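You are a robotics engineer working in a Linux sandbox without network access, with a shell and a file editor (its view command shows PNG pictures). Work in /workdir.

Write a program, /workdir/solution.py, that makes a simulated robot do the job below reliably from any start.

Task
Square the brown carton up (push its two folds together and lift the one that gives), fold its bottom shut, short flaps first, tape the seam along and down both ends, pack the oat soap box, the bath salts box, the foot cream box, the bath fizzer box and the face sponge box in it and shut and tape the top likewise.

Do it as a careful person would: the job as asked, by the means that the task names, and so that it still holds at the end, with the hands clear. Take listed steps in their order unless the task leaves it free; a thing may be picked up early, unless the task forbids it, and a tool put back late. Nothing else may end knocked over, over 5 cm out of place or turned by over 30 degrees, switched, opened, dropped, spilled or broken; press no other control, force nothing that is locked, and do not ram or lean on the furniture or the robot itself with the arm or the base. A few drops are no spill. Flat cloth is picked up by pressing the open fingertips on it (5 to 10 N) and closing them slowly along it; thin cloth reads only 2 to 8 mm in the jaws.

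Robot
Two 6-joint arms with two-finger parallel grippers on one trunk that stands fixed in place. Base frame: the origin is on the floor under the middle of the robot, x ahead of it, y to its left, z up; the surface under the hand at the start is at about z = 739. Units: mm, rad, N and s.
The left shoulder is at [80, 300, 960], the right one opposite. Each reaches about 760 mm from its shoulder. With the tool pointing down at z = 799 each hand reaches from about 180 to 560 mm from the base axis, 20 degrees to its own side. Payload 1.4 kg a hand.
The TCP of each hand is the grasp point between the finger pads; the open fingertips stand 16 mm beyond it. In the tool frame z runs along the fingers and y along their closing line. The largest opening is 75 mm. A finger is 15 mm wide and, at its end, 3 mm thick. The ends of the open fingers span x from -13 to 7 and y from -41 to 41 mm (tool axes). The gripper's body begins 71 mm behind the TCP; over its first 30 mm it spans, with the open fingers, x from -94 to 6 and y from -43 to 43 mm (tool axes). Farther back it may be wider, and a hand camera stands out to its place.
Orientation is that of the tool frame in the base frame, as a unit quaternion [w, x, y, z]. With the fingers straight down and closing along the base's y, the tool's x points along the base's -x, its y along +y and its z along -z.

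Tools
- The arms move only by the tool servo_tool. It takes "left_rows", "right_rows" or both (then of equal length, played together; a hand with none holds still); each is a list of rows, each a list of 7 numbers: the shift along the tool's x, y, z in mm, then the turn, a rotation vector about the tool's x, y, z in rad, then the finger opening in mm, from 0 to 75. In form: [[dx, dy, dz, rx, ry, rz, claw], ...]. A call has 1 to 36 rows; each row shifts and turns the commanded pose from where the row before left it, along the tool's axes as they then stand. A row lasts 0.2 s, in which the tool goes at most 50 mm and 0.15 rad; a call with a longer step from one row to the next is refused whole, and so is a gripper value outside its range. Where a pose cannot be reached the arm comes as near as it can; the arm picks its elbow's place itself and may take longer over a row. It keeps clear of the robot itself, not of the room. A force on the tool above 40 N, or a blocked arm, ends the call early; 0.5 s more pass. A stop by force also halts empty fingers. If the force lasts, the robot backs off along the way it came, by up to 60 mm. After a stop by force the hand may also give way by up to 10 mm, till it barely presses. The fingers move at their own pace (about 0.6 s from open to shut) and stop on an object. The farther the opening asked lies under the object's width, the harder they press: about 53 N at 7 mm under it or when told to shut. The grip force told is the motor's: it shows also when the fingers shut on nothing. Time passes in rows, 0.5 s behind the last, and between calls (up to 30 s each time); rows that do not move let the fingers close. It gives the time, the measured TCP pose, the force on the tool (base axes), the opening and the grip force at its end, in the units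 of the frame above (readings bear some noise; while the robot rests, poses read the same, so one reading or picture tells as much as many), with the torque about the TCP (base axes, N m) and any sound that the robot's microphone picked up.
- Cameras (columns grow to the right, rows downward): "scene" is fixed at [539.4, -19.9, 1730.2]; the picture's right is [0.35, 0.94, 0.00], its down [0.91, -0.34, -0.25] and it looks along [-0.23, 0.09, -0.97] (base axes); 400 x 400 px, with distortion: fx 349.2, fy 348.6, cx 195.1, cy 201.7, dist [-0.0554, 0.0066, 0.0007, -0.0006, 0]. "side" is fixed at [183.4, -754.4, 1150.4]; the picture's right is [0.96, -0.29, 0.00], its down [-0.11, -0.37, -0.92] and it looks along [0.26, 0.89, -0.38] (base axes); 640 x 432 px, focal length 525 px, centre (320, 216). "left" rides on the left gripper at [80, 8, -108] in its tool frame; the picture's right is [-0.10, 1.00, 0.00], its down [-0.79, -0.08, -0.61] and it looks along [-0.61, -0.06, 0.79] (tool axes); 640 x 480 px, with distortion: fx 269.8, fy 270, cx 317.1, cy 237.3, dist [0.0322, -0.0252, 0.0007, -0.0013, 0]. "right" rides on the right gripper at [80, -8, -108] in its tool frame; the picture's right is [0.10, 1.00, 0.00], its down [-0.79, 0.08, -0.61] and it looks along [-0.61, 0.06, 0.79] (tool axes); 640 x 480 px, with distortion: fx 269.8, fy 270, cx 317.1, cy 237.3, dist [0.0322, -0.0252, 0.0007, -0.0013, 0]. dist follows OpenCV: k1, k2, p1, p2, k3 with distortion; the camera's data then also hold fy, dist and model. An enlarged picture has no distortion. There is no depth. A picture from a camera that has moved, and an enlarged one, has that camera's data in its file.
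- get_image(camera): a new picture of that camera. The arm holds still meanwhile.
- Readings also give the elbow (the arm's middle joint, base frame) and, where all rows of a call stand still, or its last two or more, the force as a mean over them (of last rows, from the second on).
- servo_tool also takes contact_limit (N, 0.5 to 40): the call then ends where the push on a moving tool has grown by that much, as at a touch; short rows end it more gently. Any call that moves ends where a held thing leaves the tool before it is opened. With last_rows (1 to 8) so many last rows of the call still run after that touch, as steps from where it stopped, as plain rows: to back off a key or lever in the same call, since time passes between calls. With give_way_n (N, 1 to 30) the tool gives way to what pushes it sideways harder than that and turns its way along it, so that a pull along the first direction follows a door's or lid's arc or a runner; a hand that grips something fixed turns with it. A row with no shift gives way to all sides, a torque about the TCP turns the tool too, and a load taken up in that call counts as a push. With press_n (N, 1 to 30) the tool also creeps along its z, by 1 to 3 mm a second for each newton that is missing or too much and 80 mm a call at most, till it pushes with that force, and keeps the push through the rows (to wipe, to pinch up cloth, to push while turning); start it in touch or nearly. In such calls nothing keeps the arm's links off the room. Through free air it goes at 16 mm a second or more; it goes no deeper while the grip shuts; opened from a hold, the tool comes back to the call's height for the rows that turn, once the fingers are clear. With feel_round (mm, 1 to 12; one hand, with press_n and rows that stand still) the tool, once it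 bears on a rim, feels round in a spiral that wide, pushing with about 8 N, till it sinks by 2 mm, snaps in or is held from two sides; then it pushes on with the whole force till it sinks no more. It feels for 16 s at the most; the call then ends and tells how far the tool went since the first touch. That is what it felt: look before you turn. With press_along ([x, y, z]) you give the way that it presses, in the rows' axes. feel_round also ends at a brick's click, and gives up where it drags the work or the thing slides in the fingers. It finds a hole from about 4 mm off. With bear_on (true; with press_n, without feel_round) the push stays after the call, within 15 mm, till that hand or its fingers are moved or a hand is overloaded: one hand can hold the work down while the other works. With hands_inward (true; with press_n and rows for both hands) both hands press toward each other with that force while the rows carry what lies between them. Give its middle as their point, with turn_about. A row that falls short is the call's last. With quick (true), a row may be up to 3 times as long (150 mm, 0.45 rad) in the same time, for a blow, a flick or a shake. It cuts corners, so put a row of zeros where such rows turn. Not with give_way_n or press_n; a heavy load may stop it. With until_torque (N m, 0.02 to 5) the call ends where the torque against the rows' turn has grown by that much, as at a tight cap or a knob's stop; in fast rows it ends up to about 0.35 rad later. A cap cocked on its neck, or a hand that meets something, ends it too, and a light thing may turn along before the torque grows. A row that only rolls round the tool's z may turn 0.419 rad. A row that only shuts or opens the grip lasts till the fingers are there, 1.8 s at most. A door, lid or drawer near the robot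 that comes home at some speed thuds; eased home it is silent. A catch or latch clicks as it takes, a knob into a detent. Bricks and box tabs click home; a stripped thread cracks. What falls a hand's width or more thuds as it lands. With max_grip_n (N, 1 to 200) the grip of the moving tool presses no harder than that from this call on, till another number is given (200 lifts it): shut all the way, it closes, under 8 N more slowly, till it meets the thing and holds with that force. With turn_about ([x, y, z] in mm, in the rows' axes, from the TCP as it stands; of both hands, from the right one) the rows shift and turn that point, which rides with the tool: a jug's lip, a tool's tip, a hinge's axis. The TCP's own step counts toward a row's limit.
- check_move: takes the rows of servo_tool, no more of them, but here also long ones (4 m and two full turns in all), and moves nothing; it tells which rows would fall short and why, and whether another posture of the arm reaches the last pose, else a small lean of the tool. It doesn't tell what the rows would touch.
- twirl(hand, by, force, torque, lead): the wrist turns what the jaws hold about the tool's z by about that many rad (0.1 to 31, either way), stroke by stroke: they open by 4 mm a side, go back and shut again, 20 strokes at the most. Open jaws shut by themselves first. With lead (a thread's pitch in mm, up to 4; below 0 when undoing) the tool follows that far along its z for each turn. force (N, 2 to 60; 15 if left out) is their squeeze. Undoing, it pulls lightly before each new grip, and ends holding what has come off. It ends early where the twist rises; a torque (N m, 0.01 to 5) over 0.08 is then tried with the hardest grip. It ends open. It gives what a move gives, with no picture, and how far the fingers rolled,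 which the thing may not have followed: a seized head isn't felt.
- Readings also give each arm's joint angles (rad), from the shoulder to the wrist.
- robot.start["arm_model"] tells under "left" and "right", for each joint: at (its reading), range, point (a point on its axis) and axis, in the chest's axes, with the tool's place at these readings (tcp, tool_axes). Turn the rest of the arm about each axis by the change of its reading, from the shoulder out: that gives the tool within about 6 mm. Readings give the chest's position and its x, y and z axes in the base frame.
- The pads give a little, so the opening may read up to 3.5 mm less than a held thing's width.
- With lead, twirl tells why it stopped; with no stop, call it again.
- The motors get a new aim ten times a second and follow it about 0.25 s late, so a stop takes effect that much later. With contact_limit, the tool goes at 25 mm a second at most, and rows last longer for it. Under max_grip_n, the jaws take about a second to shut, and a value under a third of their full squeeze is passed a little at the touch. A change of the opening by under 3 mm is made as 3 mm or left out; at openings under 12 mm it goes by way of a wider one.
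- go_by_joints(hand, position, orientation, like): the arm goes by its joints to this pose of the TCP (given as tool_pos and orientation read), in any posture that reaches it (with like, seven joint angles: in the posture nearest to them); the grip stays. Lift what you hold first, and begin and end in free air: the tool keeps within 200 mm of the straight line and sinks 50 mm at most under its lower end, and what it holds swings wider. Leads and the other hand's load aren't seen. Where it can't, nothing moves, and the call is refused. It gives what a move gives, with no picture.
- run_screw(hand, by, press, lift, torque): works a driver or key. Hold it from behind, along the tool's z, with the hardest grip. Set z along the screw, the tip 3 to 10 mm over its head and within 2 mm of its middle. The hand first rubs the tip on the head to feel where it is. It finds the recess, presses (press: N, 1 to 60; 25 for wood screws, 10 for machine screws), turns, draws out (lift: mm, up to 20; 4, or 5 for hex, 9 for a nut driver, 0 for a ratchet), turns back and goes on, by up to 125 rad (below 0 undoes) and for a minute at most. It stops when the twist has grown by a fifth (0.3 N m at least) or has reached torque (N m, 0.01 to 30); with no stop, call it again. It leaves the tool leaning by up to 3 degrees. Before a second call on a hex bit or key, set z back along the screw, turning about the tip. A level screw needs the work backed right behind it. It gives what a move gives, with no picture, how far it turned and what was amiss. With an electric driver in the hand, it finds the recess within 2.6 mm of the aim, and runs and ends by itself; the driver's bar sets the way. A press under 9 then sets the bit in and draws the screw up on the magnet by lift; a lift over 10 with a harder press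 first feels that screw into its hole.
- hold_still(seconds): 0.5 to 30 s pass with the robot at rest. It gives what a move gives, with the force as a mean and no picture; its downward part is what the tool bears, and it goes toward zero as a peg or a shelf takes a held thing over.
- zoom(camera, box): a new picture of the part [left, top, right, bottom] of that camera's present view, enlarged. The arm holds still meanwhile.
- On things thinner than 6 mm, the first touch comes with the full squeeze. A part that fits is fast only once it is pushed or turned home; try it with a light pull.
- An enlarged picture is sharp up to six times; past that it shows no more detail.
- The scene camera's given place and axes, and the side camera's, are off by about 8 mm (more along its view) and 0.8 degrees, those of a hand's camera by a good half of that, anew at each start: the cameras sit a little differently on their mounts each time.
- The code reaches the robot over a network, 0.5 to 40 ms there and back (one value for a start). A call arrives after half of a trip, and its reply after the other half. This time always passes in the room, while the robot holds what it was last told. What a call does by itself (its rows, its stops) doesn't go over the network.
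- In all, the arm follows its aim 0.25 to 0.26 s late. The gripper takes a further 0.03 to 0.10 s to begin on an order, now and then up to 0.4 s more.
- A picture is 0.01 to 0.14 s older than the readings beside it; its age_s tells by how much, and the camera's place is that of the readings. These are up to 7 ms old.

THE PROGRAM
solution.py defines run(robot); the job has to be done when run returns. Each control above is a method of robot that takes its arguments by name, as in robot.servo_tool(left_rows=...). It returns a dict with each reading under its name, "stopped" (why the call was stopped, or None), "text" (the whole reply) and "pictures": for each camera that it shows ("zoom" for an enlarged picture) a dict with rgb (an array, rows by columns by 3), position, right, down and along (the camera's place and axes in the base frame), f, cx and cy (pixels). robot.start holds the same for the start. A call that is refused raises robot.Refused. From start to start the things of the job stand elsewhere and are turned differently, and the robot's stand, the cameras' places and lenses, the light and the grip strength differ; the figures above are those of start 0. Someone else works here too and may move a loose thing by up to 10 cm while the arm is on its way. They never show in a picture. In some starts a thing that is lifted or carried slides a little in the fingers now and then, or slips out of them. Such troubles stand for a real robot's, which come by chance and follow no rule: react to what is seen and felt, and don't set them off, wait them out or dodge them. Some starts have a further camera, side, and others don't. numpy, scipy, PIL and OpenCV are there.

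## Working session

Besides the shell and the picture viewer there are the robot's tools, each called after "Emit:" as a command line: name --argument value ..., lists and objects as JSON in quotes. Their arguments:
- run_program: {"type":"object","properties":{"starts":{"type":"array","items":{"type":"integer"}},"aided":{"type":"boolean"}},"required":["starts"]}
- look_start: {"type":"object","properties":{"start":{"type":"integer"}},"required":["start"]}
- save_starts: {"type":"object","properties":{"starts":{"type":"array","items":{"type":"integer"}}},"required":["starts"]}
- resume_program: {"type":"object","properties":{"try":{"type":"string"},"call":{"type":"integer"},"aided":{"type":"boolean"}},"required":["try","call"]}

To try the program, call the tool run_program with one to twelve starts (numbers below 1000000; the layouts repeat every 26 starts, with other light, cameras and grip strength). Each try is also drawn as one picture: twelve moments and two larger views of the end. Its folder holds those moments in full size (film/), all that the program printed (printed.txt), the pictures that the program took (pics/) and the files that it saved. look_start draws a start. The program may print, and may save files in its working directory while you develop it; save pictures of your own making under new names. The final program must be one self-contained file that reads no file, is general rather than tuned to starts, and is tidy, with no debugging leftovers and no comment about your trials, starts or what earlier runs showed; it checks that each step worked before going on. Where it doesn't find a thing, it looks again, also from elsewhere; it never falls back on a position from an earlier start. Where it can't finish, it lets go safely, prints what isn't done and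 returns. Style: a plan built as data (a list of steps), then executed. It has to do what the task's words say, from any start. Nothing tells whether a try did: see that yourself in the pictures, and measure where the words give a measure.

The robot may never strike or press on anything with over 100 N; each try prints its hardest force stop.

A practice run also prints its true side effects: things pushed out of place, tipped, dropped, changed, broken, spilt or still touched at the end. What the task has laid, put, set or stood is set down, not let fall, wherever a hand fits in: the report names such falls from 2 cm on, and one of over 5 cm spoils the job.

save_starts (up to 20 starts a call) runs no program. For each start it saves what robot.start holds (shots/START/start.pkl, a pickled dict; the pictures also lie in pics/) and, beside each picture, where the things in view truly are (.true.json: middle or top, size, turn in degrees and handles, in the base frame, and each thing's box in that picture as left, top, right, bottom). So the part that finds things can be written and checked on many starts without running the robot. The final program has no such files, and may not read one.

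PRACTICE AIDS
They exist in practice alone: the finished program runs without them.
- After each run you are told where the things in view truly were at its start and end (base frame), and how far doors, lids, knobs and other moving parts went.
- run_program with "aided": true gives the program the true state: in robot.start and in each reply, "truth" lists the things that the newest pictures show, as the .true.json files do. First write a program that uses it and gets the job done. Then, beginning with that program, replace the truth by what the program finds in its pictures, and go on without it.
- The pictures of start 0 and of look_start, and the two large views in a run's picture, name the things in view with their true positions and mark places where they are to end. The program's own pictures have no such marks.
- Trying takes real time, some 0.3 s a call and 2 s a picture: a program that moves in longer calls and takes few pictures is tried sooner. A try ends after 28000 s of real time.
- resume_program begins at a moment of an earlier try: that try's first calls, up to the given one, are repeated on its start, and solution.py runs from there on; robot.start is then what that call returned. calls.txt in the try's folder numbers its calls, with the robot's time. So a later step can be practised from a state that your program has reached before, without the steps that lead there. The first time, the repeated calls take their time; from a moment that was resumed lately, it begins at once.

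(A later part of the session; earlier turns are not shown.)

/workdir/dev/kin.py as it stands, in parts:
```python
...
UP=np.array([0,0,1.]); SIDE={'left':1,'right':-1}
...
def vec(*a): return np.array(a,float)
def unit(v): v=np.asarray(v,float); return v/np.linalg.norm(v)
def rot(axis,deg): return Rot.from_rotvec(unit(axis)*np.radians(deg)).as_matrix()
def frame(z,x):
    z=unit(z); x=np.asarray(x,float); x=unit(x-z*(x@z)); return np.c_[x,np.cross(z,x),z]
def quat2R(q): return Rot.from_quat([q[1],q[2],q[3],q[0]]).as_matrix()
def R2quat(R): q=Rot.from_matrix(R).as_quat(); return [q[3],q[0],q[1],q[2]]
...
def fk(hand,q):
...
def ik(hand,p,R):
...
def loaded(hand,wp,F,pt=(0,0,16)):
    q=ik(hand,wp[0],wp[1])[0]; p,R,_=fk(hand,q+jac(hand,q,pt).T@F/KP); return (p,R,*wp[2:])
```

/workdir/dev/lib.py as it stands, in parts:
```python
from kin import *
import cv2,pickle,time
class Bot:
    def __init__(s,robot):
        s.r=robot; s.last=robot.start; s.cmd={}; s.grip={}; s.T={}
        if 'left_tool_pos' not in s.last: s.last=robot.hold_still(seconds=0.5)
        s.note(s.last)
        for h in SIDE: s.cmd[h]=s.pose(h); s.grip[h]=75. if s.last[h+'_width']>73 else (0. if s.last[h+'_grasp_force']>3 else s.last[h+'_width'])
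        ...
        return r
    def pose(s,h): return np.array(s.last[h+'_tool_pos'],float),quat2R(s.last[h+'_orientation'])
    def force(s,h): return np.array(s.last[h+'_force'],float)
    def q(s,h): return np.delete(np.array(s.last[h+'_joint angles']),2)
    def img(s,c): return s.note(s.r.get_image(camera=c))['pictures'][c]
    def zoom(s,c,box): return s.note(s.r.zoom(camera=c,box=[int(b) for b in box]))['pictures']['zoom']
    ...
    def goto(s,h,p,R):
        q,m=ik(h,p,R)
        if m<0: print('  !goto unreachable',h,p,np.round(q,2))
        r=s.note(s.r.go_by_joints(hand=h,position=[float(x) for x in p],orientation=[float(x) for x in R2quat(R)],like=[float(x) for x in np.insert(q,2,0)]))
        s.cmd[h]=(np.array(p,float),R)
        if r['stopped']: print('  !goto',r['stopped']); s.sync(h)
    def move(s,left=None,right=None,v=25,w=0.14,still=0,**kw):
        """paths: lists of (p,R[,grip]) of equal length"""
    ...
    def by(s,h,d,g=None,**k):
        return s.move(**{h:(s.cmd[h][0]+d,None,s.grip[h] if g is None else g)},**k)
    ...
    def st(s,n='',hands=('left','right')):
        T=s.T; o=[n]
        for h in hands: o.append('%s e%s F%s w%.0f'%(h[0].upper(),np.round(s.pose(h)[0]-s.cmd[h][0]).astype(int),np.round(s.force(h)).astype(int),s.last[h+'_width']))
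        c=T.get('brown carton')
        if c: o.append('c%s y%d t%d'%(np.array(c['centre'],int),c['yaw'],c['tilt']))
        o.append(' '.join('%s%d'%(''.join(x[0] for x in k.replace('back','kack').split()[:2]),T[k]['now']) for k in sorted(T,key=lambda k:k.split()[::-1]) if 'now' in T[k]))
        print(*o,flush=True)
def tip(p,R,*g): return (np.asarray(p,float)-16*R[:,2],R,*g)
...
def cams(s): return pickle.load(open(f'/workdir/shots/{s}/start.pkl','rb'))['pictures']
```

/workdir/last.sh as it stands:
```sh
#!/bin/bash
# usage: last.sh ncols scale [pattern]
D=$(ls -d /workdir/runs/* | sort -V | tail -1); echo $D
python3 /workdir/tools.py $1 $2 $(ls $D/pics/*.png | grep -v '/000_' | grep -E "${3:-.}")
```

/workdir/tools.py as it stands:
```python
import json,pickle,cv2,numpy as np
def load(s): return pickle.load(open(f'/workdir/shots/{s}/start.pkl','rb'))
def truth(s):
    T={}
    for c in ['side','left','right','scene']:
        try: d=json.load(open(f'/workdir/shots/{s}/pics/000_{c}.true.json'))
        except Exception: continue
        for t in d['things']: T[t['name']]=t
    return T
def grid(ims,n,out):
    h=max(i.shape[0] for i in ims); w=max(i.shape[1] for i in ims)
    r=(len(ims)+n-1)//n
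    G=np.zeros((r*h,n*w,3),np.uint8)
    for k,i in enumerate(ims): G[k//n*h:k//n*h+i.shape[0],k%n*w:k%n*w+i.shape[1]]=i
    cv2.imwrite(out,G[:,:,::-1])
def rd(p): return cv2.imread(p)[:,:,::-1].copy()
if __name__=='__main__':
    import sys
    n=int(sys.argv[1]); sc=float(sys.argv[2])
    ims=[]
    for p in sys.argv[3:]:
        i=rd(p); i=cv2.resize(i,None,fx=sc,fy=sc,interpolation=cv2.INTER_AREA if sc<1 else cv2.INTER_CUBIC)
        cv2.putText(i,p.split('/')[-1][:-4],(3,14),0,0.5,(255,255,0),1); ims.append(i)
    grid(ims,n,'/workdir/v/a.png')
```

Emit:
run_program --starts '[4]' --aided true

```text
start 4: the program ran to its end; ended at 34 s after 29 calls; force stops 0; side effects: parcel back is still touched; picture: runs/008_start4/film.png
truly, at the start (base frame, mm): brown carton middle [420.0, -104.0, 738.0], turned -93.0 degrees; oat soap box middle [530.0, 124.0, 759.0], turned 3.0 degrees; brown carton inside top [375.0, -101.0, 815.0], turned -93.0 degrees; bath salts box middle [524.0, 213.0, 762.0], turned 8.0 degrees; foot cream box middle [625.0, 177.0, 759.0], turned -83.0 degrees; bath fizzer box middle [709.0, 139.0, 763.0], turned -89.0 degrees; face sponge box middle [699.0, 228.0, 758.0], turned -80.0 degrees; brown carton left bottom flap middle [337.0, -64.0, 745.0], turned to 0.0 degrees (shut 90.0, open 0.0); brown carton front bottom flap middle [331.0, -99.0, 738.0], turned to 0.0 degrees (shut 90.0, open 0.0); brown carton left wall middle [422.0, -69.0, 745.0], turned to 2.0 degrees (shut 90.0, open 0.0); brown carton back bottom flap middle [322.0, -248.0, 747.0], turned to 0.0 degrees (shut 90.0, open 0.0); brown carton back wall middle [411.0, -254.0, 747.0], turned to 178.0 degrees (shut 90.0, open 0.0); brown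 carton right bottom flap middle [324.0, -283.0, 741.0], turned to -0.0 degrees (shut 90.0, open 0.0); brown carton left top flap middle [507.0, -74.0, 745.0], turned to 0.0 degrees (shut 90.0, open 0.0); brown carton front top flap middle [508.0, -109.0, 738.0], turned to 0.0 degrees (shut 90.0, open 0.0); brown carton right wall middle [409.0, -289.0, 741.0], turned to 2.0 degrees (shut 90.0, open 0.0)
truly, at the end (base frame, mm): brown carton middle [422.0, -111.0, 741.0], turned -95.0 degrees; oat soap box middle [530.0, 124.0, 759.0], turned 3.0 degrees; brown carton inside top [378.0, -110.0, 818.0], turned -95.0 degrees; bath salts box middle [524.0, 213.0, 762.0], turned 8.0 degrees; foot cream box middle [625.0, 177.0, 759.0], turned -83.0 degrees; bath fizzer box middle [709.0, 139.0, 763.0], turned -89.0 degrees; face sponge box middle [699.0, 228.0, 758.0], turned -80.0 degrees; brown carton back wall middle [410.0, -261.0, 746.0], turned to 178.0 degrees (shut 90.0, open 0.0); brown carton right wall middle [408.0, -296.0, 739.0], turned to 2.0 degrees (shut 90.0, open 0.0); brown carton back bottom flap middle [322.0, -254.0, 746.0], turned to 0.1 degrees (shut 90.0, open 0.0); brown carton left wall middle [425.0, -76.0, 749.0], turned to 2.0 degrees (shut 90.0, open 0.0); brown carton right bottom flap middle [323.0, -289.0, 739.0], turned to 0.0 degrees (shut 90.0, open 0.0); brown carton left bottom flap middle [341.0, -70.0, 749.0], turned to 0.0 degrees (shut 90.0, open 0.0); brown carton front bottom flap middle [334.0, -104.0, 741.0], turned to 0.0 degrees (shut 90.0, open 0.0); brown carton back top flap middle [499.0, -268.0, 746.0], turned to 0.1 degrees (shut 90.0, open 0.0); brown carton right top flap middle [492.0, -302.0, 739.0], turned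 to 0.0 degrees (shut 90.0, open 0.0)
truly, parts that move: brown carton left bottom flap turns from 90 (shut) to 0 (open) degrees: 0 at the start, 0 to 0 on the way, 0 at the end; brown carton front bottom flap turns from 90 (shut) to 0 (open) degrees: 0 at the start, 0 to 0 on the way, 0 at the end; brown carton left wall turns from 90 (shut) to 0 (open) degrees: 2 at the start, 2 to 2.1 on the way, 2 at the end; brown carton back bottom flap turns from 90 (shut) to 0 (open) degrees: 0 at the start, 0 to 0.1 on the way, 0.1 at the end; brown carton back wall turns from 90 (shut) to 0 (open) degrees: 178 at the start, 177.9 to 178 on the way, 178 at the end; brown carton right bottom flap turns from 90 (shut) to 0 (open) degrees: -0 at the start, -0.1 to -0 on the way, 0 at the end; brown carton left top flap turns from 90 (shut) to 0 (open) degrees: 0 at the start, 0 to 0 on the way, 0 at the end; brown carton front top flap turns from 90 (shut) to 0 (open) degrees: 0 at the start, 0 to 0 on the way, 0 at the end
down L e[ 0 -1  2] F[1 0 0] w0 R e[1 0 2] F[0 0 0] w0 c[ 420 -104  738] y-93 t0 kb0 lb0 rb0 kt0 lt0 rt0 kw178 lw2 rw2
left [426.3  19.8 739.4]
right [ 406.9 -378.8  737. ]
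(5, 15, 15, 0) L e[ 0 19 -3] F[0 4 2] w0 R e[  2 -19  -2] F[-2 -4  2] w0 c[ 420 -102  738] y-94 t0 lb0 rb0 kt0 ft0 lt0 rt0 kw178 lw2 rw2
(12, 15, 15, 0) L e[  0  55 -21] F[ 1 11  1] w0 R e[  8 -50  -9] F[ -1 -12   0] w0 c[ 420 -102  738] y-94 t0 lb0 rb0 kt0 ft0 lt0 rt0 kw178 lw2 rw2
(20, 15, 15, 0) L e[  7  94 -45] F[ 2 19  3] w0 R e[ 16 -83 -22] F[ -2 -18   1] w0 c[ 421 -102  738] y-94 t0 lb0 rb0 kt0 ft0 lt0 rt0 kw178 lw2 rw2
(20, 8, 8, 0) L e[  9 103 -41] F[ 1 19  2] w0 R e[ 12 -84 -16] F[ -1 -19   3] w0 c[ 423 -101  739] y-95 t0 lb0 rb0 kt0 ft0 lt0 rt0 kw178 lw2 rw2
(20, 0, 0, 0) L e[  7 111 -36] F[ 1 18  3] w0 R e[  8 -85  -8] F[ -2 -19   4] w0 c[ 423 -101  739] y-94 t0 lb0 rb0 kt0 ft0 lt0 rt0 kw178 lw2 rw2
(20, -8, -8, 0) L e[  9 116 -26] F[ 2 19  0] w0 R e[  4 -86   1] F[ -2 -19   1] w0 c[ 423 -101  738] y-94 t0 lb0 rb0 kt0 ft0 lt0 rt0 kw178 lw2 rw2
(20, 5, 5, 20) L e[  7 107 -40] F[ 5 15  1] w0 R e[ 11 -83 -16] F[ -1 -18   0] w0 c[ 423 -100  743] y-94 t3 lb0 rb0 kt0 ft0 lt0 rt0 kw178 lw2 rw2
(28, 5, 5, 20) L e[ 18 147 -69] F[ 0 26  2] w0 R e[  18 -115  -26] F[  0 -25   1] w0 c[ 423 -100  744] y-94 t3 lb0 rb0 kt0 ft0 lt0 rt0 kw177 lw2 rw2
(35, 5, 5, 20) L e[-41  47  34] F[-4  3  0] w0 R e[ -9 -18  31] F[0 0 2] w0 c[ 422 -103  738] y-94 t0 fb0 lb0 rb0 kt0 lt0 rt0 kw178 lw2 rw2
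(35, 15, 15, 20) L e[ 14  49 -85] F[ 0 -1  1] w0 R e[ -3 -46 -56] F[-2  0  1] w0 c[ 422 -112  738] y-95 t0 kb0 fb0 lb0 rb0 ft0 lt0 kw178 lw2 rw2
(35, 25, 5, 20) L e[  9  48 -70] F[ 1 -1  0] w0 R e[ -2 -55 -51] F[0 0 7] w0 c[ 422 -112  742] y-94 t2 kb0 fb0 lb0 rb0 ft0 lt0 kw178 lw2 rw2
(35, 35, 0, 40) L e[  3  47 -50] F[2 0 0] w0 R e[ -6 -52 -62] F[-1  0  0] w0 c[ 422 -111  741] y-95 t1 kb0 fb0 lb0 rb0 kt0 rt0 kw178 lw2 rw2
```

```bash
cd /workdir; ./last.sh 3 0.6 'zoom|side'
```

```text
/workdir/runs/008_start4
```

View /workdir/v/a.png

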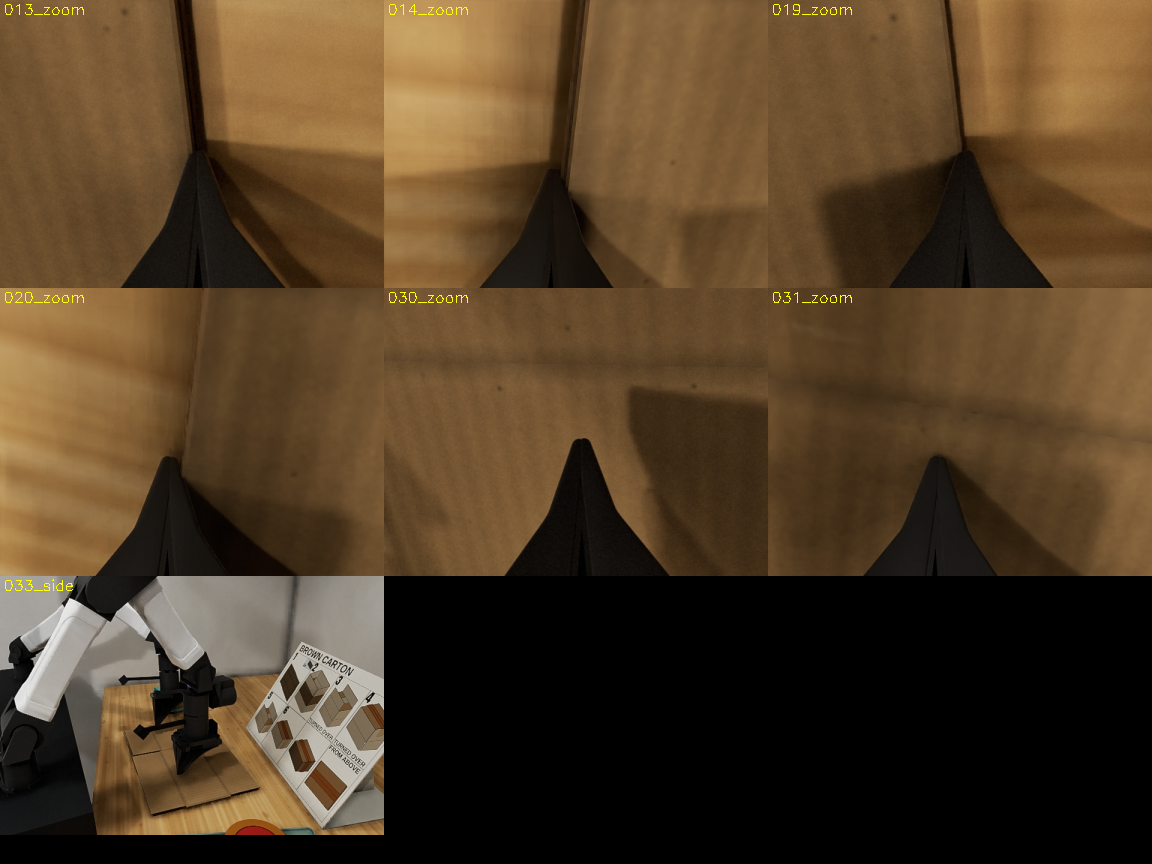

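```bash
cd /workdir; cat > solution.py <<'E'
import sys; sys.path.insert(0,'/workdir/dev')
from lib import *
def run(robot):
    b=Bot(robot); C=cams(4)
    c=vec(420,-104,736); a=np.radians(-93); u=vec(np.cos(a),np.sin(a),0); w=np.cross(UP,u)
    def RL(d): d=np.radians(d); return frame(u*np.sin(d)-UP*np.cos(d),-w)
    RR=lambda d:RL(-d); D=55
    b.goto('right',*tip(c+u*275+UP*100,RR(D))); b.goto('left',*tip(c-u*125+UP*100,RL(D)))
    b.move(left=tip(c-u*125+UP*15,RL(D),0),right=tip(c+u*275+UP*15,RR(D),0),still=2); b.st('down')
    z0={}
    for h in SIDE:
        b.by(h,-UP*30,v=3,contact_limit=5); p,R=b.pose(h); z0[h]=(p+16*R[:,2])[2]-736; b.by(h,UP*2)
    print(z0)
    ang=lambda:b.T.get('left wall',b.T.get('right wall',{'now':180-b.T.get('back wall',{'now':178})['now']}))['now']
    def push(F,zl,zr,gap=0):
        b.move(left=loaded('left',tip(c-u*(112+gap)+UP*(zl+z0['left']),RL(D),0),u*F),right=loaded('right',tip(c+u*(262+gap)+UP*(zr+z0['right']),RR(D),0),-u*F),v=10,w=0.05,still=1)
        return ang()>4
    def look(): b.zoom('left',[266,150,374,231]); b.zoom('right',[266,150,374,231]); b.img('scene')
    ht=lambda h:round((b.pose(h)[0]+16*b.pose(h)[1][:,2])[2]-736-z0[h],1)
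    for zr in (1,3,5,7):
        push(0,-2,zr,8); push(4,-2,zr); print(ht('left'),ht('right')); look()
        if push(15,-2,zr) or push(15,-2,zr+15) or push(22,-2,zr+15) or push(28,-2,zr+15) or push(35,-2,zr+15): break
        b.st(zr); push(10,-2,zr); 
        if 'brown carton' in b.T: c[:2]=b.T['brown carton']['centre'][:2]
    b.st('end'); b.img('side')
E
```

```text
(no output)
```

Emit:
run_program --starts '[4]' --aided true

```text
start 4: the program crashed; ended at 0 s after 1 calls; force stops 0; side effects: none; picture: runs/009_start4/film.png
truly, at the start (base frame, mm): brown carton middle [420.0, -104.0, 738.0], turned -93.0 degrees; oat soap box middle [530.0, 124.0, 759.0], turned 3.0 degrees; brown carton inside top [375.0, -101.0, 815.0], turned -93.0 degrees; bath salts box middle [524.0, 213.0, 762.0], turned 8.0 degrees; foot cream box middle [625.0, 177.0, 759.0], turned -83.0 degrees; bath fizzer box middle [709.0, 139.0, 763.0], turned -89.0 degrees; face sponge box middle [699.0, 228.0, 758.0], turned -80.0 degrees; brown carton left bottom flap middle [337.0, -64.0, 745.0], turned to 0.0 degrees (shut 90.0, open 0.0); brown carton front bottom flap middle [331.0, -99.0, 738.0], turned to 0.0 degrees (shut 90.0, open 0.0); brown carton left wall middle [422.0, -69.0, 745.0], turned to 2.0 degrees (shut 90.0, open 0.0); brown carton back bottom flap middle [322.0, -248.0, 747.0], turned to 0.0 degrees (shut 90.0, open 0.0); brown carton back wall middle [411.0, -254.0, 747.0], turned to 178.0 degrees (shut 90.0, open 0.0); brown carton right bottom flap middle [324.0, -283.0, 741.0], turned to -0.0 degrees (shut 90.0, open 0.0); brown carton left top flap middle [507.0, -74.0, 745.0], turned to 0.0 degrees (shut 90.0, open 0.0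); brown carton front top flap middle [508.0, -109.0, 738.0], turned to 0.0 degrees (shut 90.0, open 0.0); brown carton right wall middle [409.0, -289.0, 741.0], turned to 2.0 degrees (shut 90.0, open 0.0)
truly, at the end (base frame, mm): brown carton middle [420.0, -104.0, 738.0], turned -93.0 degrees; oat soap box middle [530.0, 124.0, 759.0], turned 3.0 degrees; brown carton inside top [375.0, -101.0, 815.0], turned -93.0 degrees; bath salts box middle [524.0, 213.0, 762.0], turned 8.0 degrees; foot cream box middle [625.0, 177.0, 759.0], turned -83.0 degrees; bath fizzer box middle [709.0, 139.0, 763.0], turned -89.0 degrees; face sponge box middle [699.0, 228.0, 758.0], turned -80.0 degrees; brown carton left bottom flap middle [337.0, -64.0, 745.0], turned to 0.0 degrees (shut 90.0, open 0.0); brown carton front bottom flap middle [331.0, -99.0, 738.0], turned to 0.0 degrees (shut 90.0, open 0.0); brown carton left wall middle [422.0, -69.0, 745.0], turned to 2.0 degrees (shut 90.0, open 0.0); brown carton back bottom flap middle [322.0, -248.0, 747.0], turned to 0.0 degrees (shut 90.0, open 0.0); brown carton back wall middle [411.0, -254.0, 747.0], turned to 178.0 degrees (shut 90.0, open 0.0); brown carton right bottom flap middle [324.0, -283.0, 741.0], turned to -0.0 degrees (shut 90.0, open 0.0); brown carton left top flap middle [507.0, -74.0, 745.0], turned to 0.0 degrees (shut 90.0, open 0.0); brown carton front top flap middle [508.0, -109.0, 738.0], turned to 0.0 degrees (shut 90.0, open 0.0); brown carton right wall middle [409.0, -289.0, 741.0], turned to 2.0 degrees (shut 90.0, open 0.0)
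truly, parts that move: brown carton left bottom flap turns from 90 (shut) to 0 (open) degrees: 0 at the start, 0 to 0 on the way, 0 at the end; brown carton front bottom flap turns from 90 (shut) to 0 (open) degrees: 0 at the start, 0 to 0 on the way, 0 at the end; brown carton left wall turns from 90 (shut) to 0 (open) degrees: 2 at the start, 2 to 2 on the way, 2 at the end; brown carton back bottom flap turns from 90 (shut) to 0 (open) degrees: 0 at the start, 0 to 0 on the way, 0 at the end; brown carton back wall turns from 90 (shut) to 0 (open) degrees: 178 at the start, 178 to 178 on the way, 178 at the end; brown carton right bottom flap turns from 90 (shut) to 0 (open) degrees: -0 at the start, -0 to -0 on the way, -0 at the end; brown carton left top flap turns from 90 (shut) to 0 (open) degrees: 0 at the start, 0 to 0 on the way, 0 at the end; brown carton front top flap turns from 90 (shut) to 0 (open) degrees: 0 at the start, 0 to 0 on the way, 0 at the end
  !goto unreachable right [ 404.9 -391.7  845.2] [-0.5  1.1  1.1  1.6  0.8 -0.8]
Traceback (most recent call last):
  File "solution.py", line 8, in run
    b.goto('right',*tip(c+u*275+UP*100,RR(D))); b.goto('left',*tip(c-u*125+UP*100,RL(D)))
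    ~~~~~~^^^^^^^^^^^^^^^^^^^^^^^^^^^^^^^^^^^^
  File "/workdir/dev/lib.py", line 23, in goto
    r=s.note(s.r.go_by_joints(hand=h,position=[float(x) for x in p],orientation=[float(x) for x in R2quat(R)],like=[float(x) for x in np.insert(q,2,0)]))
             ~~~~~~~~~~~~~~~~^^^^^^^^^^^^^^^^^^^^^^^^^^^^^^^^^^^^^^^^^^^^^^^^^^^^^^^^^^^^^^^^^^^^^^^^^^^^^^^^^^^^^^^^^^^^^^^^^^^^^^^^^^^^^^^^^^^^^^^^^^^
Refused: it found no way there; nothing moved
```

```bash
cd /workdir; ./last.sh 4 0.5 'zoom|side'
```

```text
/workdir/runs/009_start4Traceback (most recent call last):
  File "/workdir/tools.py", line 24, in <module>
    grid(ims,n,'/workdir/v/a.png')
    ~~~~^^^^^^^^^^^^^^^^^^^^^^^^^^
  File "/workdir/tools.py", line 11, in grid
    h=max(i.shape[0] for i in ims); w=max(i.shape[1] for i in ims)
ValueError: max() iterable argument is empty
```

View /workdir/v/a.png

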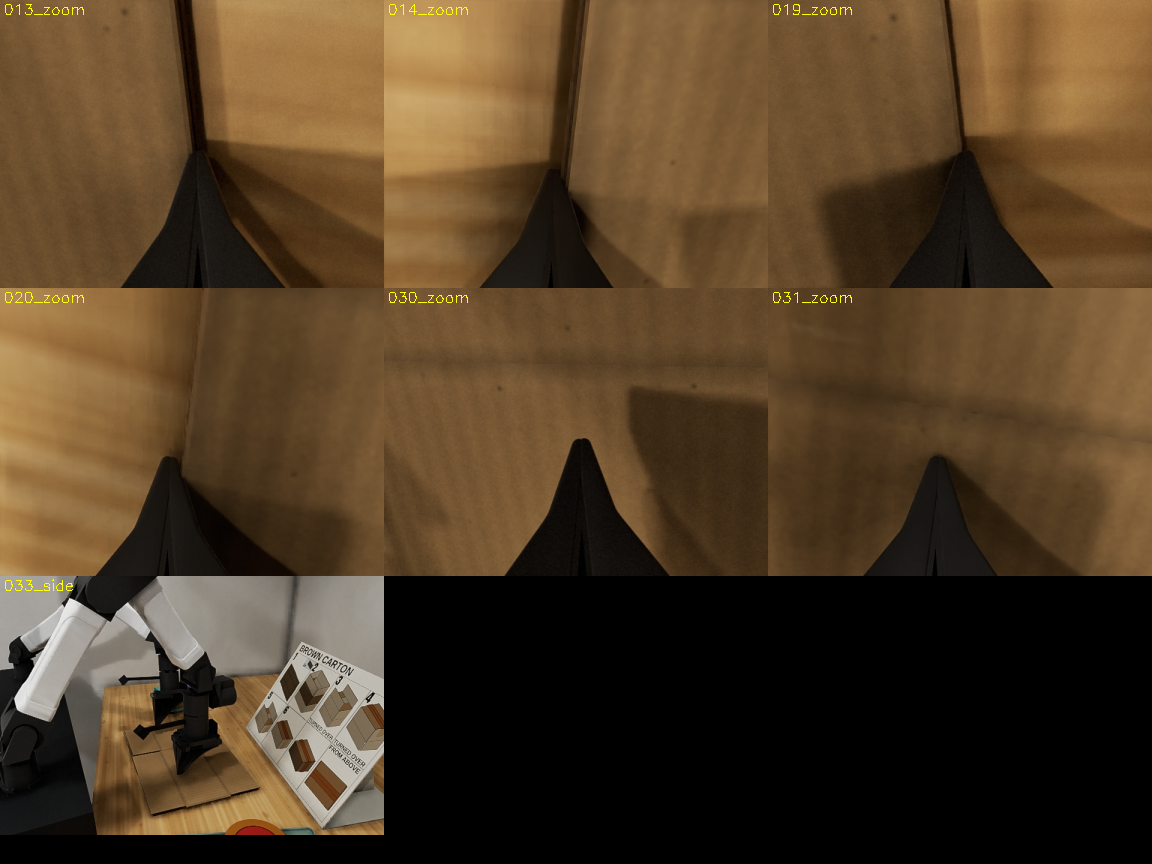

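```bash
cd /workdir; cat > dev/dry.py <<'E'
import sys; sys.path.insert(0,'/workdir/dev'); sys.path.insert(0,'/workdir')
from kin import *
import tools,runpy,os
class Refused(Exception): pass
class Dry:
    Refused=Refused; dry=True
    def __init__(s,n):
        s.S=tools.load(n); s.T=list(tools.truth(n).values()); s.start=dict(s.S,truth=s.T); s.t=0
        s.P={h:(np.array(s.S[h+'_tool_pos']),quat2R(s.S[h+'_orientation']),75) for h in SIDE}
    def rep(s,**k):
        r=dict(s.S,text='clock:',truth=s.T,pictures={},clock=s.t); r.update(k)
        for h,(p,R,g) in s.P.items(): r[h+'_tool_pos']=list(p); r[h+'_orientation']=R2quat(R); r[h+'_width']=g; r[h+'_joint angles']=list(np.insert(ik(h,p,R)[0],2,0)); r[h+'_mean force']=[0,0,0]
        return r
    def servo_tool(s,**k):
        for h in SIDE:
            for r in k.get(h+'_rows',[]):
                assert np.linalg.norm(r[:3])<=50.01 or k.get('quick')
                p,R,g=s.P[h]; s.P[h]=(p+R@r[:3],R@Rot.from_rotvec(r[3:6]).as_matrix(),r[6]); s.t+=.2
        return s.rep()
    def go_by_joints(s,hand,position,orientation,like=None): s.P[hand]=(np.array(position),quat2R(orientation),s.P[hand][2]); return s.rep()
    def hold_still(s,seconds): return s.rep()
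    def check_move(s,**k): return s.rep()
    def get_image(s,camera): return s.rep(pictures={camera:s.S['pictures'][camera]})
    def zoom(s,camera,box): return s.rep(pictures={'zoom':s.S['pictures'][camera]})
os.makedirs('/tmp/dry',exist_ok=True); os.chdir('/tmp/dry'); os.environ['DRY']='1'
runpy.run_path('/workdir/solution.py')['run'](Dry(int(sys.argv[1]))); print('dry ok')
E
sed -i "s/^        T=s.T; o=\[n\]/        if os.environ.get('DRY'): return\n        T=s.T; o=[n]/; s/^import cv2,pickle,time/import cv2,pickle,time,os/" dev/lib.py
sed -i 's/frame(u\*np.sin(d)-UP\*np.cos(d),-w)/frame(u*np.sin(d)-UP*np.cos(d)+0.12*w,-w)/; s/UP\*100/UP*80/g' solution.py; python3 dev/dry.py 4
```

```text
{'left': np.float64(-15.0), 'right': np.float64(-15.0)}
6.1 7.5
6.1 9.6
6.1 11.6
6.1 13.6
dry ok
```

Emit:
run_program --starts '[4]' --aided true

```text
start 4: the program ran to its end; ended at 55 s after 52 calls; force stops 0; side effects: none; picture: runs/010_start4/film.png
truly, at the start (base frame, mm): brown carton middle [420.0, -104.0, 738.0], turned -93.0 degrees; oat soap box middle [530.0, 124.0, 759.0], turned 3.0 degrees; brown carton inside top [375.0, -101.0, 815.0], turned -93.0 degrees; bath salts box middle [524.0, 213.0, 762.0], turned 8.0 degrees; foot cream box middle [625.0, 177.0, 759.0], turned -83.0 degrees; bath fizzer box middle [709.0, 139.0, 763.0], turned -89.0 degrees; face sponge box middle [699.0, 228.0, 758.0], turned -80.0 degrees; brown carton left bottom flap middle [337.0, -64.0, 745.0], turned to 0.0 degrees (shut 90.0, open 0.0); brown carton front bottom flap middle [331.0, -99.0, 738.0], turned to 0.0 degrees (shut 90.0, open 0.0); brown carton left wall middle [422.0, -69.0, 745.0], turned to 2.0 degrees (shut 90.0, open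 0.0); brown carton back bottom flap middle [322.0, -248.0, 747.0], turned to 0.0 degrees (shut 90.0, open 0.0); brown carton back wall middle [411.0, -254.0, 747.0], turned to 178.0 degrees (shut 90.0, open 0.0); brown carton right bottom flap middle [324.0, -283.0, 741.0], turned to -0.0 degrees (shut 90.0, open 0.0); brown carton left top flap middle [507.0, -74.0, 745.0], turned to 0.0 degrees (shut 90.0, open 0.0); brown carton front top flap middle [508.0, -109.0, 738.0], turned to 0.0 degrees (shut 90.0, open 0.0); brown carton right wall middle [409.0, -289.0, 741.0], turned to 2.0 degrees (shut 90.0, open 0.0)
truly, at the end (base frame, mm): brown carton middle [421.0, -100.0, 738.0], turned -94.0 degrees; oat soap box middle [535.0, 123.0, 759.0], turned 3.0 degrees; brown carton inside top [376.0, -97.0, 815.0], turned -94.0 degrees; bath salts box middle [524.0, 213.0, 762.0], turned 8.0 degrees; foot cream box middle [625.0, 177.0, 759.0], turned -83.0 degrees; bath fizzer box middle [709.0, 139.0, 763.0], turned -89.0 degrees; face sponge box middle [699.0, 228.0, 758.0], turned -80.0 degrees; brown carton right wall middle [408.0, -285.0, 741.0], turned to 2.0 degrees (shut 90.0, open 0.0); brown carton left wall middle [423.0, -65.0, 745.0], turned to 2.0 degrees (shut 90.0, open 0.0); brown carton back wall middle [410.0, -250.0, 747.0], turned to 178.0 degrees (shut 90.0, open 0.0); brown carton right bottom flap middle [323.0, -279.0, 741.0], turned to -0.0 degrees (shut 90.0, open 0.0); brown carton left bottom flap middle [338.0, -60.0, 745.0], turned to 0.0 degrees (shut 90.0, open 0.0); brown carton left top flap middle [508.0, -71.0, 745.0], turned to 0.0 degrees (shut 90.0, open 0.0); brown carton back bottom flap middle [322.0, -244.0, 747.0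], turned to 0.0 degrees (shut 90.0, open 0.0); brown carton back top flap middle [499.0, -256.0, 747.0], turned to 0.0 degrees (shut 90.0, open 0.0); brown carton front bottom flap middle [332.0, -94.0, 738.0], turned to 0.0 degrees (shut 90.0, open 0.0)
truly, parts that move: brown carton left bottom flap turns from 90 (shut) to 0 (open) degrees: 0 at the start, 0 to 0 on the way, 0 at the end; brown carton front bottom flap turns from 90 (shut) to 0 (open) degrees: 0 at the start, 0 to 0 on the way, 0 at the end; brown carton left wall turns from 90 (shut) to 0 (open) degrees: 2 at the start, 2 to 2 on the way, 2 at the end; brown carton back bottom flap turns from 90 (shut) to 0 (open) degrees: 0 at the start, 0 to 0 on the way, 0 at the end; brown carton back wall turns from 90 (shut) to 0 (open) degrees: 178 at the start, 178 to 178 on the way, 178 at the end; brown carton right bottom flap turns from 90 (shut) to 0 (open) degrees: -0 at the start, -0 to -0 on the way, -0 at the end; brown carton left top flap turns from 90 (shut) to 0 (open) degrees: 0 at the start, 0 to 0 on the way, 0 at the end; brown carton front top flap turns from 90 (shut) to 0 (open) degrees: 0 at the start, 0 to 0 on the way, 0 at the end
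down L e[ 3 -1  9] F[-1  1  3] w0 R e[-1  0  2] F[0 0 1] w0 c[ 420 -104  738] y-93 t0 lb0 rb0 lt0 rt0 kw178 lw2 rw2
{'left': np.float64(25.03601149987935), 'right': np.float64(12.171254502490342)}
3.9 4.4
1 L e[ 3  0 -5] F[0 1 0] w0 R e[ 0 -1 -1] F[-1 -1  0] w0 c[ 421 -100  738] y-94 t0 kb0 fb0 lb0 rb0 kt0 rt0 kw178 lw2 rw2
3.7 8.3
3 L e[ 2  1 -5] F[-1  0  0] w0 R e[0 0 0] F[0 0 0] w0 c[ 421 -100  738] y-94 t0 kb0 fb0 lb0 rb0 kt0 rt0 kw178 lw2 rw2
4.9 8.9
5 L e[ 2  0 -6] F[0 0 0] w0 R e[-2 -1 -1] F[-1  0  1] w0 c[ 421 -100  738] y-94 t0 kb0 fb0 lb0 rb0 kt0 rt0 kw178 lw2 rw2
3.9 9.7
7 L e[ 2  1 -7] F[ 1 -1 -1] w0 R e[ 0  0 -1] F[-1  0  1] w0 c[ 421 -100  738] y-94 t0 kb0 fb0 lb0 rb0 kt0 rt0 kw178 lw2 rw2
end L e[ 4 -2  0] F[-2  0  1] w0 R e[-1  2  2] F[-1  0  0] w0 c[ 421 -100  738] y-94 t0 kb0 lb0 rb0 kt0 lt0 rt0 kw178 lw2 rw2
```

```bash
cd /workdir; cat >> dev/kin.py <<'E'
def hand_spheres(hand,g):
    S=[(-44,0,z,31) for z in (-100,-125,-150,-175)]
    S+=[(x,y,-84,14) for x in (-82,-57,-32,-6) for y in (-30,0,30)]+[(-85,0,-105,14)]
    S+=[(x,8*SIDE[hand]*x/80,-122+x*.12,7) for x in (0,15,30,45,60)]+[(86,8*SIDE[hand],-116,16)]
    for sg in (-1,1):
        for x,z,r in [(0,14,2),(0,6,3),(-3,-4,4),(-2,-15,5),(-14,-15,5),(-2,-30,7),(-18,-30,7),(-30,-32,6),(-3,-46,9),(-25,-46,9),(-48,-48,8),(-5,-62,11),(-30,-62,11),(-55,-62,10),(-80,-63,9)]:
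            S.append((x,sg*(g/2+r),z,r))
    return np.array(S,float)
def spheres(hand,p,R,g=0):
    q=ik(hand,p,R)[0]; _,_,(sh,el,w4,W)=fk(hand,q); H=hand_spheres(hand,g)
    r=unit((el-sh)*[1,1,0]+(W-sh)*[1,1,0]); n=np.cross(UP,r); d=unit(W-w4); out=np.cross(d,n)
    A=[(*(sh+(el-sh)*t),40) for t in np.linspace(0,1,7)]+[(*(el+(w4-el)*t+np.cross(unit(w4-el),n)*55*(1-t)),36) for t in np.linspace(0,1,8)]
    A+=[(*(W+out*45),30),(*(W+out*68),31),(*(w4+out*25+d*25),28)]
    return np.r_[np.c_[H[:,:3]@R.T+p,H[:,3]],np.array(A)]
def gap(A,B): return (np.linalg.norm(A[:,None,:3]-B[None,:,:3],axis=2)-A[:,None,3]-B[None,:,3]).min()
def boxgap(A,c,R,half):
    d=np.abs((A[:,:3]-c)@R)-half; return (np.linalg.norm(np.maximum(d,0),axis=1)+np.minimum(d.max(1),0)-A[:,3]).min()
E
python3 - <<'E'
s=open('/workdir/dev/dry.py').read()
s=s.replace("""        for h in SIDE:
            for r in k.get(h+'_rows',[]):
                assert np.linalg.norm(r[:3])<=50.01 or k.get('quick')
                p,R,g=s.P[h]; s.P[h]=(p+R@r[:3],R@Rot.from_rotvec(r[3:6]).as_matrix(),r[6]); s.t+=.2
        return s.rep()""","""        W={}
        for i in range(max(len(k.get(h+'_rows',[])) for h in SIDE)):
            for h in SIDE:
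                if h+'_rows' not in k: continue
                r=k[h+'_rows'][i]; assert np.linalg.norm(r[:3])<=50.01 or k.get('quick')
                p,R,g=s.P[h]; s.P[h]=(p+R@r[:3],R@Rot.from_rotvec(r[3:6]).as_matrix(),r[6])
            s.t+=.2; S={h:spheres(h,*s.P[h]) for h in SIDE}; G={'arms':gap(S['left'],S['right'])}
            for t in s.T:
                if 'size' in t and 'carton' not in t['name']:
                    for h in SIDE: G[h+' '+t['name']]=boxgap(S[h],t['centre'],rot(UP,t['yaw']),np.array(t['size'])/2)
            for n,v in G.items():
                if v<W.get(n,8): W[n]=round(v)
        if W:
            import traceback; print('  near',[f.lineno for f in traceback.extract_stack() if 'solution' in f.filename],W)
        return s.rep()""")
open('/workdir/dev/dry.py','w').write(s)
E
cat >> dev/lib.py <<'E'
def tp(b,h): p,R=b.pose(h); return p+16*R[:,2]
def touch(b,h,p,R,F=4,g=0):
    b.move(**{h:[tip(p+UP*25,R,g)]}); b.move(**{h:loaded(h,tip(p,R,g),-UP*F)},v=8,still=1); return tp(b,h)
E
cat > solution.py <<'E'
import sys; sys.path.insert(0,'/workdir/dev')
from lib import *
def run(robot):
    b=Bot(robot); C=cams(4)
    c=vec(420,-104,736); a=np.radians(-93); u=vec(np.cos(a),np.sin(a),0); w=np.cross(UP,u)
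    P=lambda x,y,z:c+u*x+w*y+UP*z
    RL=frame(-UP+.35*u+.1*w,-u); RR=frame(-UP-.4*u,-w+u)
    b.goto('right',*tip(P(130,40,100),RR)); print(touch(b,'right',P(130,40,13),RR,10))
    b.goto('left',*tip(P(125,-140,100),RL)); print(touch(b,'left',P(125,-140,0),RL,2)); b.st('t')
    b.move(left=loaded('left',tip(P(125,-129,1),RL),w*4),v=5,still=1); b.st('push'); b.img('left'); b.img('scene')
    for th in (10,25,45,70):
        t=np.radians(th); d=-w*np.cos(t)+UP*np.sin(t)
        b.move(left=loaded('left',tip(P(125,-51,1)+78*d,RL),-d*4),v=5,still=1); b.st(th)
    b.img('left'); b.by('left',-w*50); b.img('scene'); b.st('free'); b.img('left')
E
python3 dev/dry.py 4
```

```text
[ 440.5 -244.7  725. ]
[ 270.4 -214.2  726.1]
  !unreachable left 4 [ 322.6 -210.4  797.1] [1.12, 1.42, 0.25, 1.14, 1.55, -0.5] -0.03
  !unreachable left 0 [ 322.6 -210.4  797.1] [1.12, 1.42, 0.25, 1.14, 1.55, -0.5] -0.03
  !unreachable left 0 [ 331.3 -194.9  804.9] [1.09, 1.4, 0.25, 1.19, 1.51, -0.53] -0.03
dry ok
```

```bash
cd /workdir; sed -i 's/P(125,/P(80,/g; s/P(130,/P(85,/g; s/-UP+.35\*u+.1\*w/-UP+.5*u+.1*w/' solution.py; python3 dev/dry.py 4
```

```text
[ 441.2 -201.9  723.7]
[ 272.1 -167.8  726.5]
dry ok
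```

Emit:
run_program --starts '[4]' --aided true

```text
start 4: the program ran to its end; ended at 18 s after 17 calls; force stops 0; side effects: parcel back is still touched; picture: runs/011_start4/film.png
truly, at the start (base frame, mm): brown carton middle [420.0, -104.0, 738.0], turned -93.0 degrees; oat soap box middle [530.0, 124.0, 759.0], turned 3.0 degrees; brown carton inside top [375.0, -101.0, 815.0], turned -93.0 degrees; bath salts box middle [524.0, 213.0, 762.0], turned 8.0 degrees; foot cream box middle [625.0, 177.0, 759.0], turned -83.0 degrees; bath fizzer box middle [709.0, 139.0, 763.0], turned -89.0 degrees; face sponge box middle [699.0, 228.0, 758.0], turned -80.0 degrees; brown carton left bottom flap middle [337.0, -64.0, 745.0], turned to 0.0 degrees (shut 90.0, open 0.0); brown carton front bottom flap middle [331.0, -99.0, 738.0], turned to 0.0 degrees (shut 90.0, open 0.0); brown carton left wall middle [422.0, -69.0, 745.0], turned to 2.0 degrees (shut 90.0, open 0.0); brown carton back bottom flap middle [322.0, -248.0, 747.0], turned to 0.0 degrees (shut 90.0, open 0.0); brown carton back wall middle [411.0, -254.0, 747.0], turned to 178.0 degrees (shut 90.0, open 0.0); brown carton right bottom flap middle [324.0, -283.0, 741.0], turned to -0.0 degrees (shut 90.0, open 0.0); brown carton left top flap middle [507.0, -74.0, 745.0], turned to 0.0 degrees (shut 90.0, open 0.0); brown carton front top flap middle [508.0, -109.0, 738.0], turned to 0.0 degrees (shut 90.0, open 0.0); brown carton right wall middle [409.0, -289.0, 741.0], turned to 2.0 degrees (shut 90.0, open 0.0)
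truly, at the end (base frame, mm): brown carton middle [436.0, -100.0, 738.0], turned -100.0 degrees; oat soap box middle [530.0, 124.0, 759.0], turned 3.0 degrees; brown carton inside top [392.0, -92.0, 815.0], turned -100.0 degrees; bath salts box middle [524.0, 213.0, 762.0], turned 8.0 degrees; foot cream box middle [625.0, 177.0, 759.0], turned -83.0 degrees; bath fizzer box middle [709.0, 139.0, 763.0], turned -89.0 degrees; face sponge box middle [699.0, 228.0, 758.0], turned -80.0 degrees; brown carton back wall middle [410.0, -248.0, 747.0], turned to 178.0 degrees (shut 90.0, open 0.0); brown carton back top flap middle [498.0, -263.0, 748.0], turned to -1.0 degrees (shut 90.0, open 0.0); brown carton right wall middle [404.0, -283.0, 741.0], turned to 2.0 degrees (shut 90.0, open 0.0); brown carton front bottom flap middle [348.0, -85.0, 738.0], turned to -0.0 degrees (shut 90.0, open 0.0); brown carton right top flap middle [488.0, -297.0, 742.0], turned to 1.3 degrees (shut 90.0, open 0.0); brown carton back bottom flap middle [323.0, -233.0, 748.0], turned to -0.2 degrees (shut 90.0, open 0.0); brown carton front top flap middle [523.0, -115.0, 739.0], turned to 1.3 degrees (shut 90.0, open 0.0); brown carton left bottom flap middle [358.0, -51.0, 745.0], turned to 0.0 degrees (shut 90.0, open 0.0); brown carton left wall middle [442.0, -65.0, 745.0], turned to 2.0 degrees (shut 90.0, open 0.0)
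truly, parts that move: brown carton left bottom flap turns from 90 (shut) to 0 (open) degrees: 0 at the start, 0 to 0 on the way, 0 at the end; brown carton front bottom flap turns from 90 (shut) to 0 (open) degrees: 0 at the start, 0 to 0 on the way, -0 at the end; brown carton left wall turns from 90 (shut) to 0 (open) degrees: 2 at the start, 2 to 2 on the way, 2 at the end; brown carton back bottom flap turns from 90 (shut) to 0 (open) degrees: 0 at the start, -8 to 0.5 on the way, -0.2 at the end; brown carton back wall turns from 90 (shut) to 0 (open) degrees: 178 at the start, 178 to 178 on the way, 178 at the end; brown carton right bottom flap turns from 90 (shut) to 0 (open) degrees: -0 at the start, -0.1 to 0.2 on the way, 0.2 at the end; brown carton left top flap turns from 90 (shut) to 0 (open) degrees: 0 at the start, 0 to 0 on the way, 0 at the end; brown carton front top flap turns from 90 (shut) to 0 (open) degrees: 0 at the start, 0 to 1.5 on the way, 1.3 at the end
[ 449.3 -196.3  748.9]
[ 273.8 -173.1  746.4]
t L e[ 2 -5 20] F[0 2 7] w0 R e[ 8  6 25] F[ 1  0 10] w0 c[ 420 -104  738] y-93 t0 kb0 fb0 lb0 kt0 ft0 rt0 kw178 lw2 rw2
push L e[-31   6   1] F[-5  2  5] w0 R e[ 8  6 25] F[ 0 -1 10] w0 c[ 421 -104  738] y-93 t0 kb0 fb0 lb0 rb0 kt0 ft0 rt0 kw178 rw2
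10 L e[-30   4  -8] F[-3 -1  0] w0 R e[ 8  6 25] F[ 1 -2 12] w0 c[ 421 -104  738] y-94 t0 kb0 fb0 lb0 rb0 kt0 ft0 rt0 kw178 rw2
25 L e[-26   9 -17] F[-2  0 -1] w0 R e[10  7 25] F[ 0 -1 11] w0 c[ 429 -101  738] y-97 t0 kb-2 fb0 lb0 rb0 kt0 ft0 rt0 kw178 rw2
45 L e[-28  13 -19] F[-3  2 -2] w0 R e[12  7 25] F[ 0  0 12] w0 c[ 435 -100  740] y-100 t1 kb-8 fb0 lb0 rb0 kt-1 ft1 rt1 kw178 rw2
70 L e[-2 -2  2] F[ 0 -2  0] w0 R e[12  7 25] F[1 0 9] w0 c[ 436 -100  738] y-100 t0 kb0 fb0 lb0 rb0 kt-1 ft1 rt1 kw178 rw2
free L e[-1  1 -3] F[ 1 -2  0] w0 R e[12  7 25] F[ 0 -2 10] w0 kb0 fb0 lb0 rb0 kt-1 ft1 rt1 kw178 lw2 rw2
```

```bash
cd /workdir; python3 -c "
from tools import *
g=lambda i:(255*(i/255.)**0.55).astype(np.uint8)
a=rd('runs/007_start0/pics/001_zoom.png')[140:230,280:520]
b=rd('runs/007_start0/pics/011_zoom.png')[100:340,250:340].transpose(1,0,2)
c=rd('runs/007_start0/pics/013_zoom.png')[100:340,310:400].transpose(1,0,2)
grid([cv2.resize(g(x),None,fx=3,fy=3,interpolation=cv2.INTER_CUBIC) for x in (a,b,c)],1,'v/a.png')"
```

```text
(no output)
```

View /workdir/v/a.png

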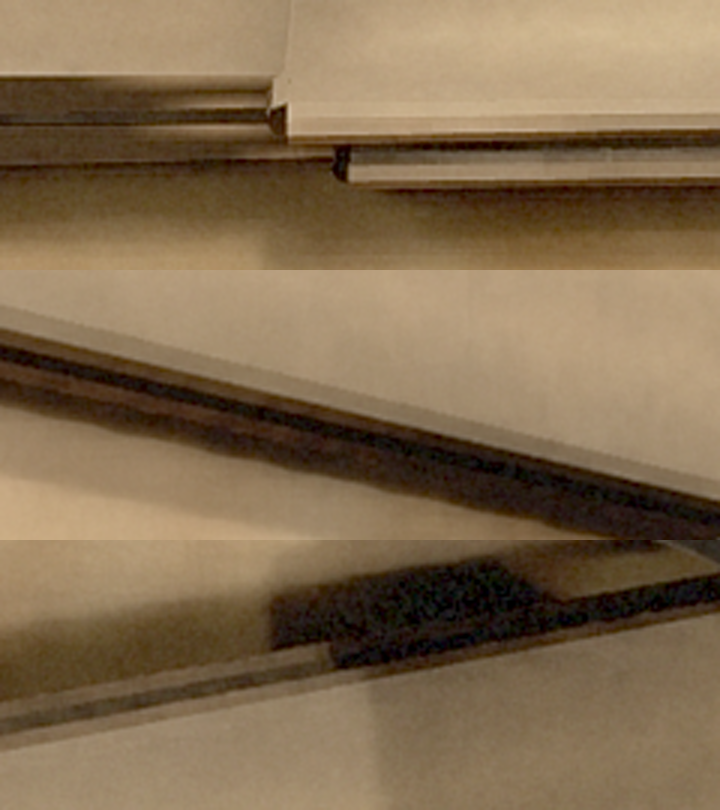

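```bash
cd /workdir; cat > solution.py <<'E'
import sys; sys.path.insert(0,'/workdir/dev')
from lib import *
def run(robot):
    b=Bot(robot); C=cams(4)
    c=vec(420,-104,736); a=np.radians(-93); u=vec(np.cos(a),np.sin(a),0); w=np.cross(UP,u); c=c-w*20
    RL=frame(u*.9-UP+0.2*w,-w); RR=frame(-u*.9-UP+0.2*w,-w)
    b.goto('right',*tip(c+u*275+UP*80,RR)); b.goto('left',*tip(c-u*125+UP*80,RL))
    z0={'left':touch(b,'left',c-u*128,RL,3)[2]-736,'right':touch(b,'right',c+u*278,RR,3)[2]-736}; print(z0)
    ang=lambda:b.T.get('left wall',b.T.get('right wall',{'now':180-b.T.get('back wall',{'now':178})['now']}))['now']
    def push(F,zl,zr,gap=0):
        b.move(left=loaded('left',tip(c-u*(113+gap)+UP*(zl+z0['left']),RL,0),u*F),right=loaded('right',tip(c+u*(263+gap)+UP*(zr+z0['right']),RR,0),-u*F),v=10,w=0.05,still=1)
        print((F,zr,ang(),ht('left'),ht('right')),end=' ')
        return ang()>4
    def look(): b.zoom('left',[266,150,374,231]); b.zoom('right',[266,150,374,231]); b.img('scene')
    ht=lambda h:round(float(tp(b,h)[2]-736-z0[h]),1)
    for zr in (3,5,7):
        push(0,-3,zr,8); e=zr-ht('right'); push(0,-3,zr+e,4); push(3,-3,zr+e); look()
        if push(15,-3,zr) or push(15,-3,zr+15) or push(22,-3,zr+15) or push(28,-3,zr+15) or push(35,-3,zr+15): break
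        b.st(zr); look(); push(10,-3,zr); 
        if 'brown carton' in b.T: c[:2]=(b.T['brown carton']['centre']-w*20)[:2]
    b.st('end'); b.img('side')
E
python3 dev/dry.py 4 | grep -o 'near.*\|!.*\|dry ok'
```

```text
near [8] {'left oat soap box': 7}
near [8] {'left oat soap box': 7}
near [8] {'left oat soap box': 7}
near [17, 11] {'left oat soap box': 0}
near [17, 11] {'left oat soap box': 1}
near [17, 11] {'left oat soap box': 2}
near [17, 11] {'left oat soap box': 0}
near [17, 11] {'left oat soap box': 1}
near [17, 11] {'left oat soap box': 2}
near [17, 11] {'left oat soap box': 0}
near [17, 11] {'left oat soap box': 1}
near [17, 11] {'left oat soap box': 2}
dry ok
```

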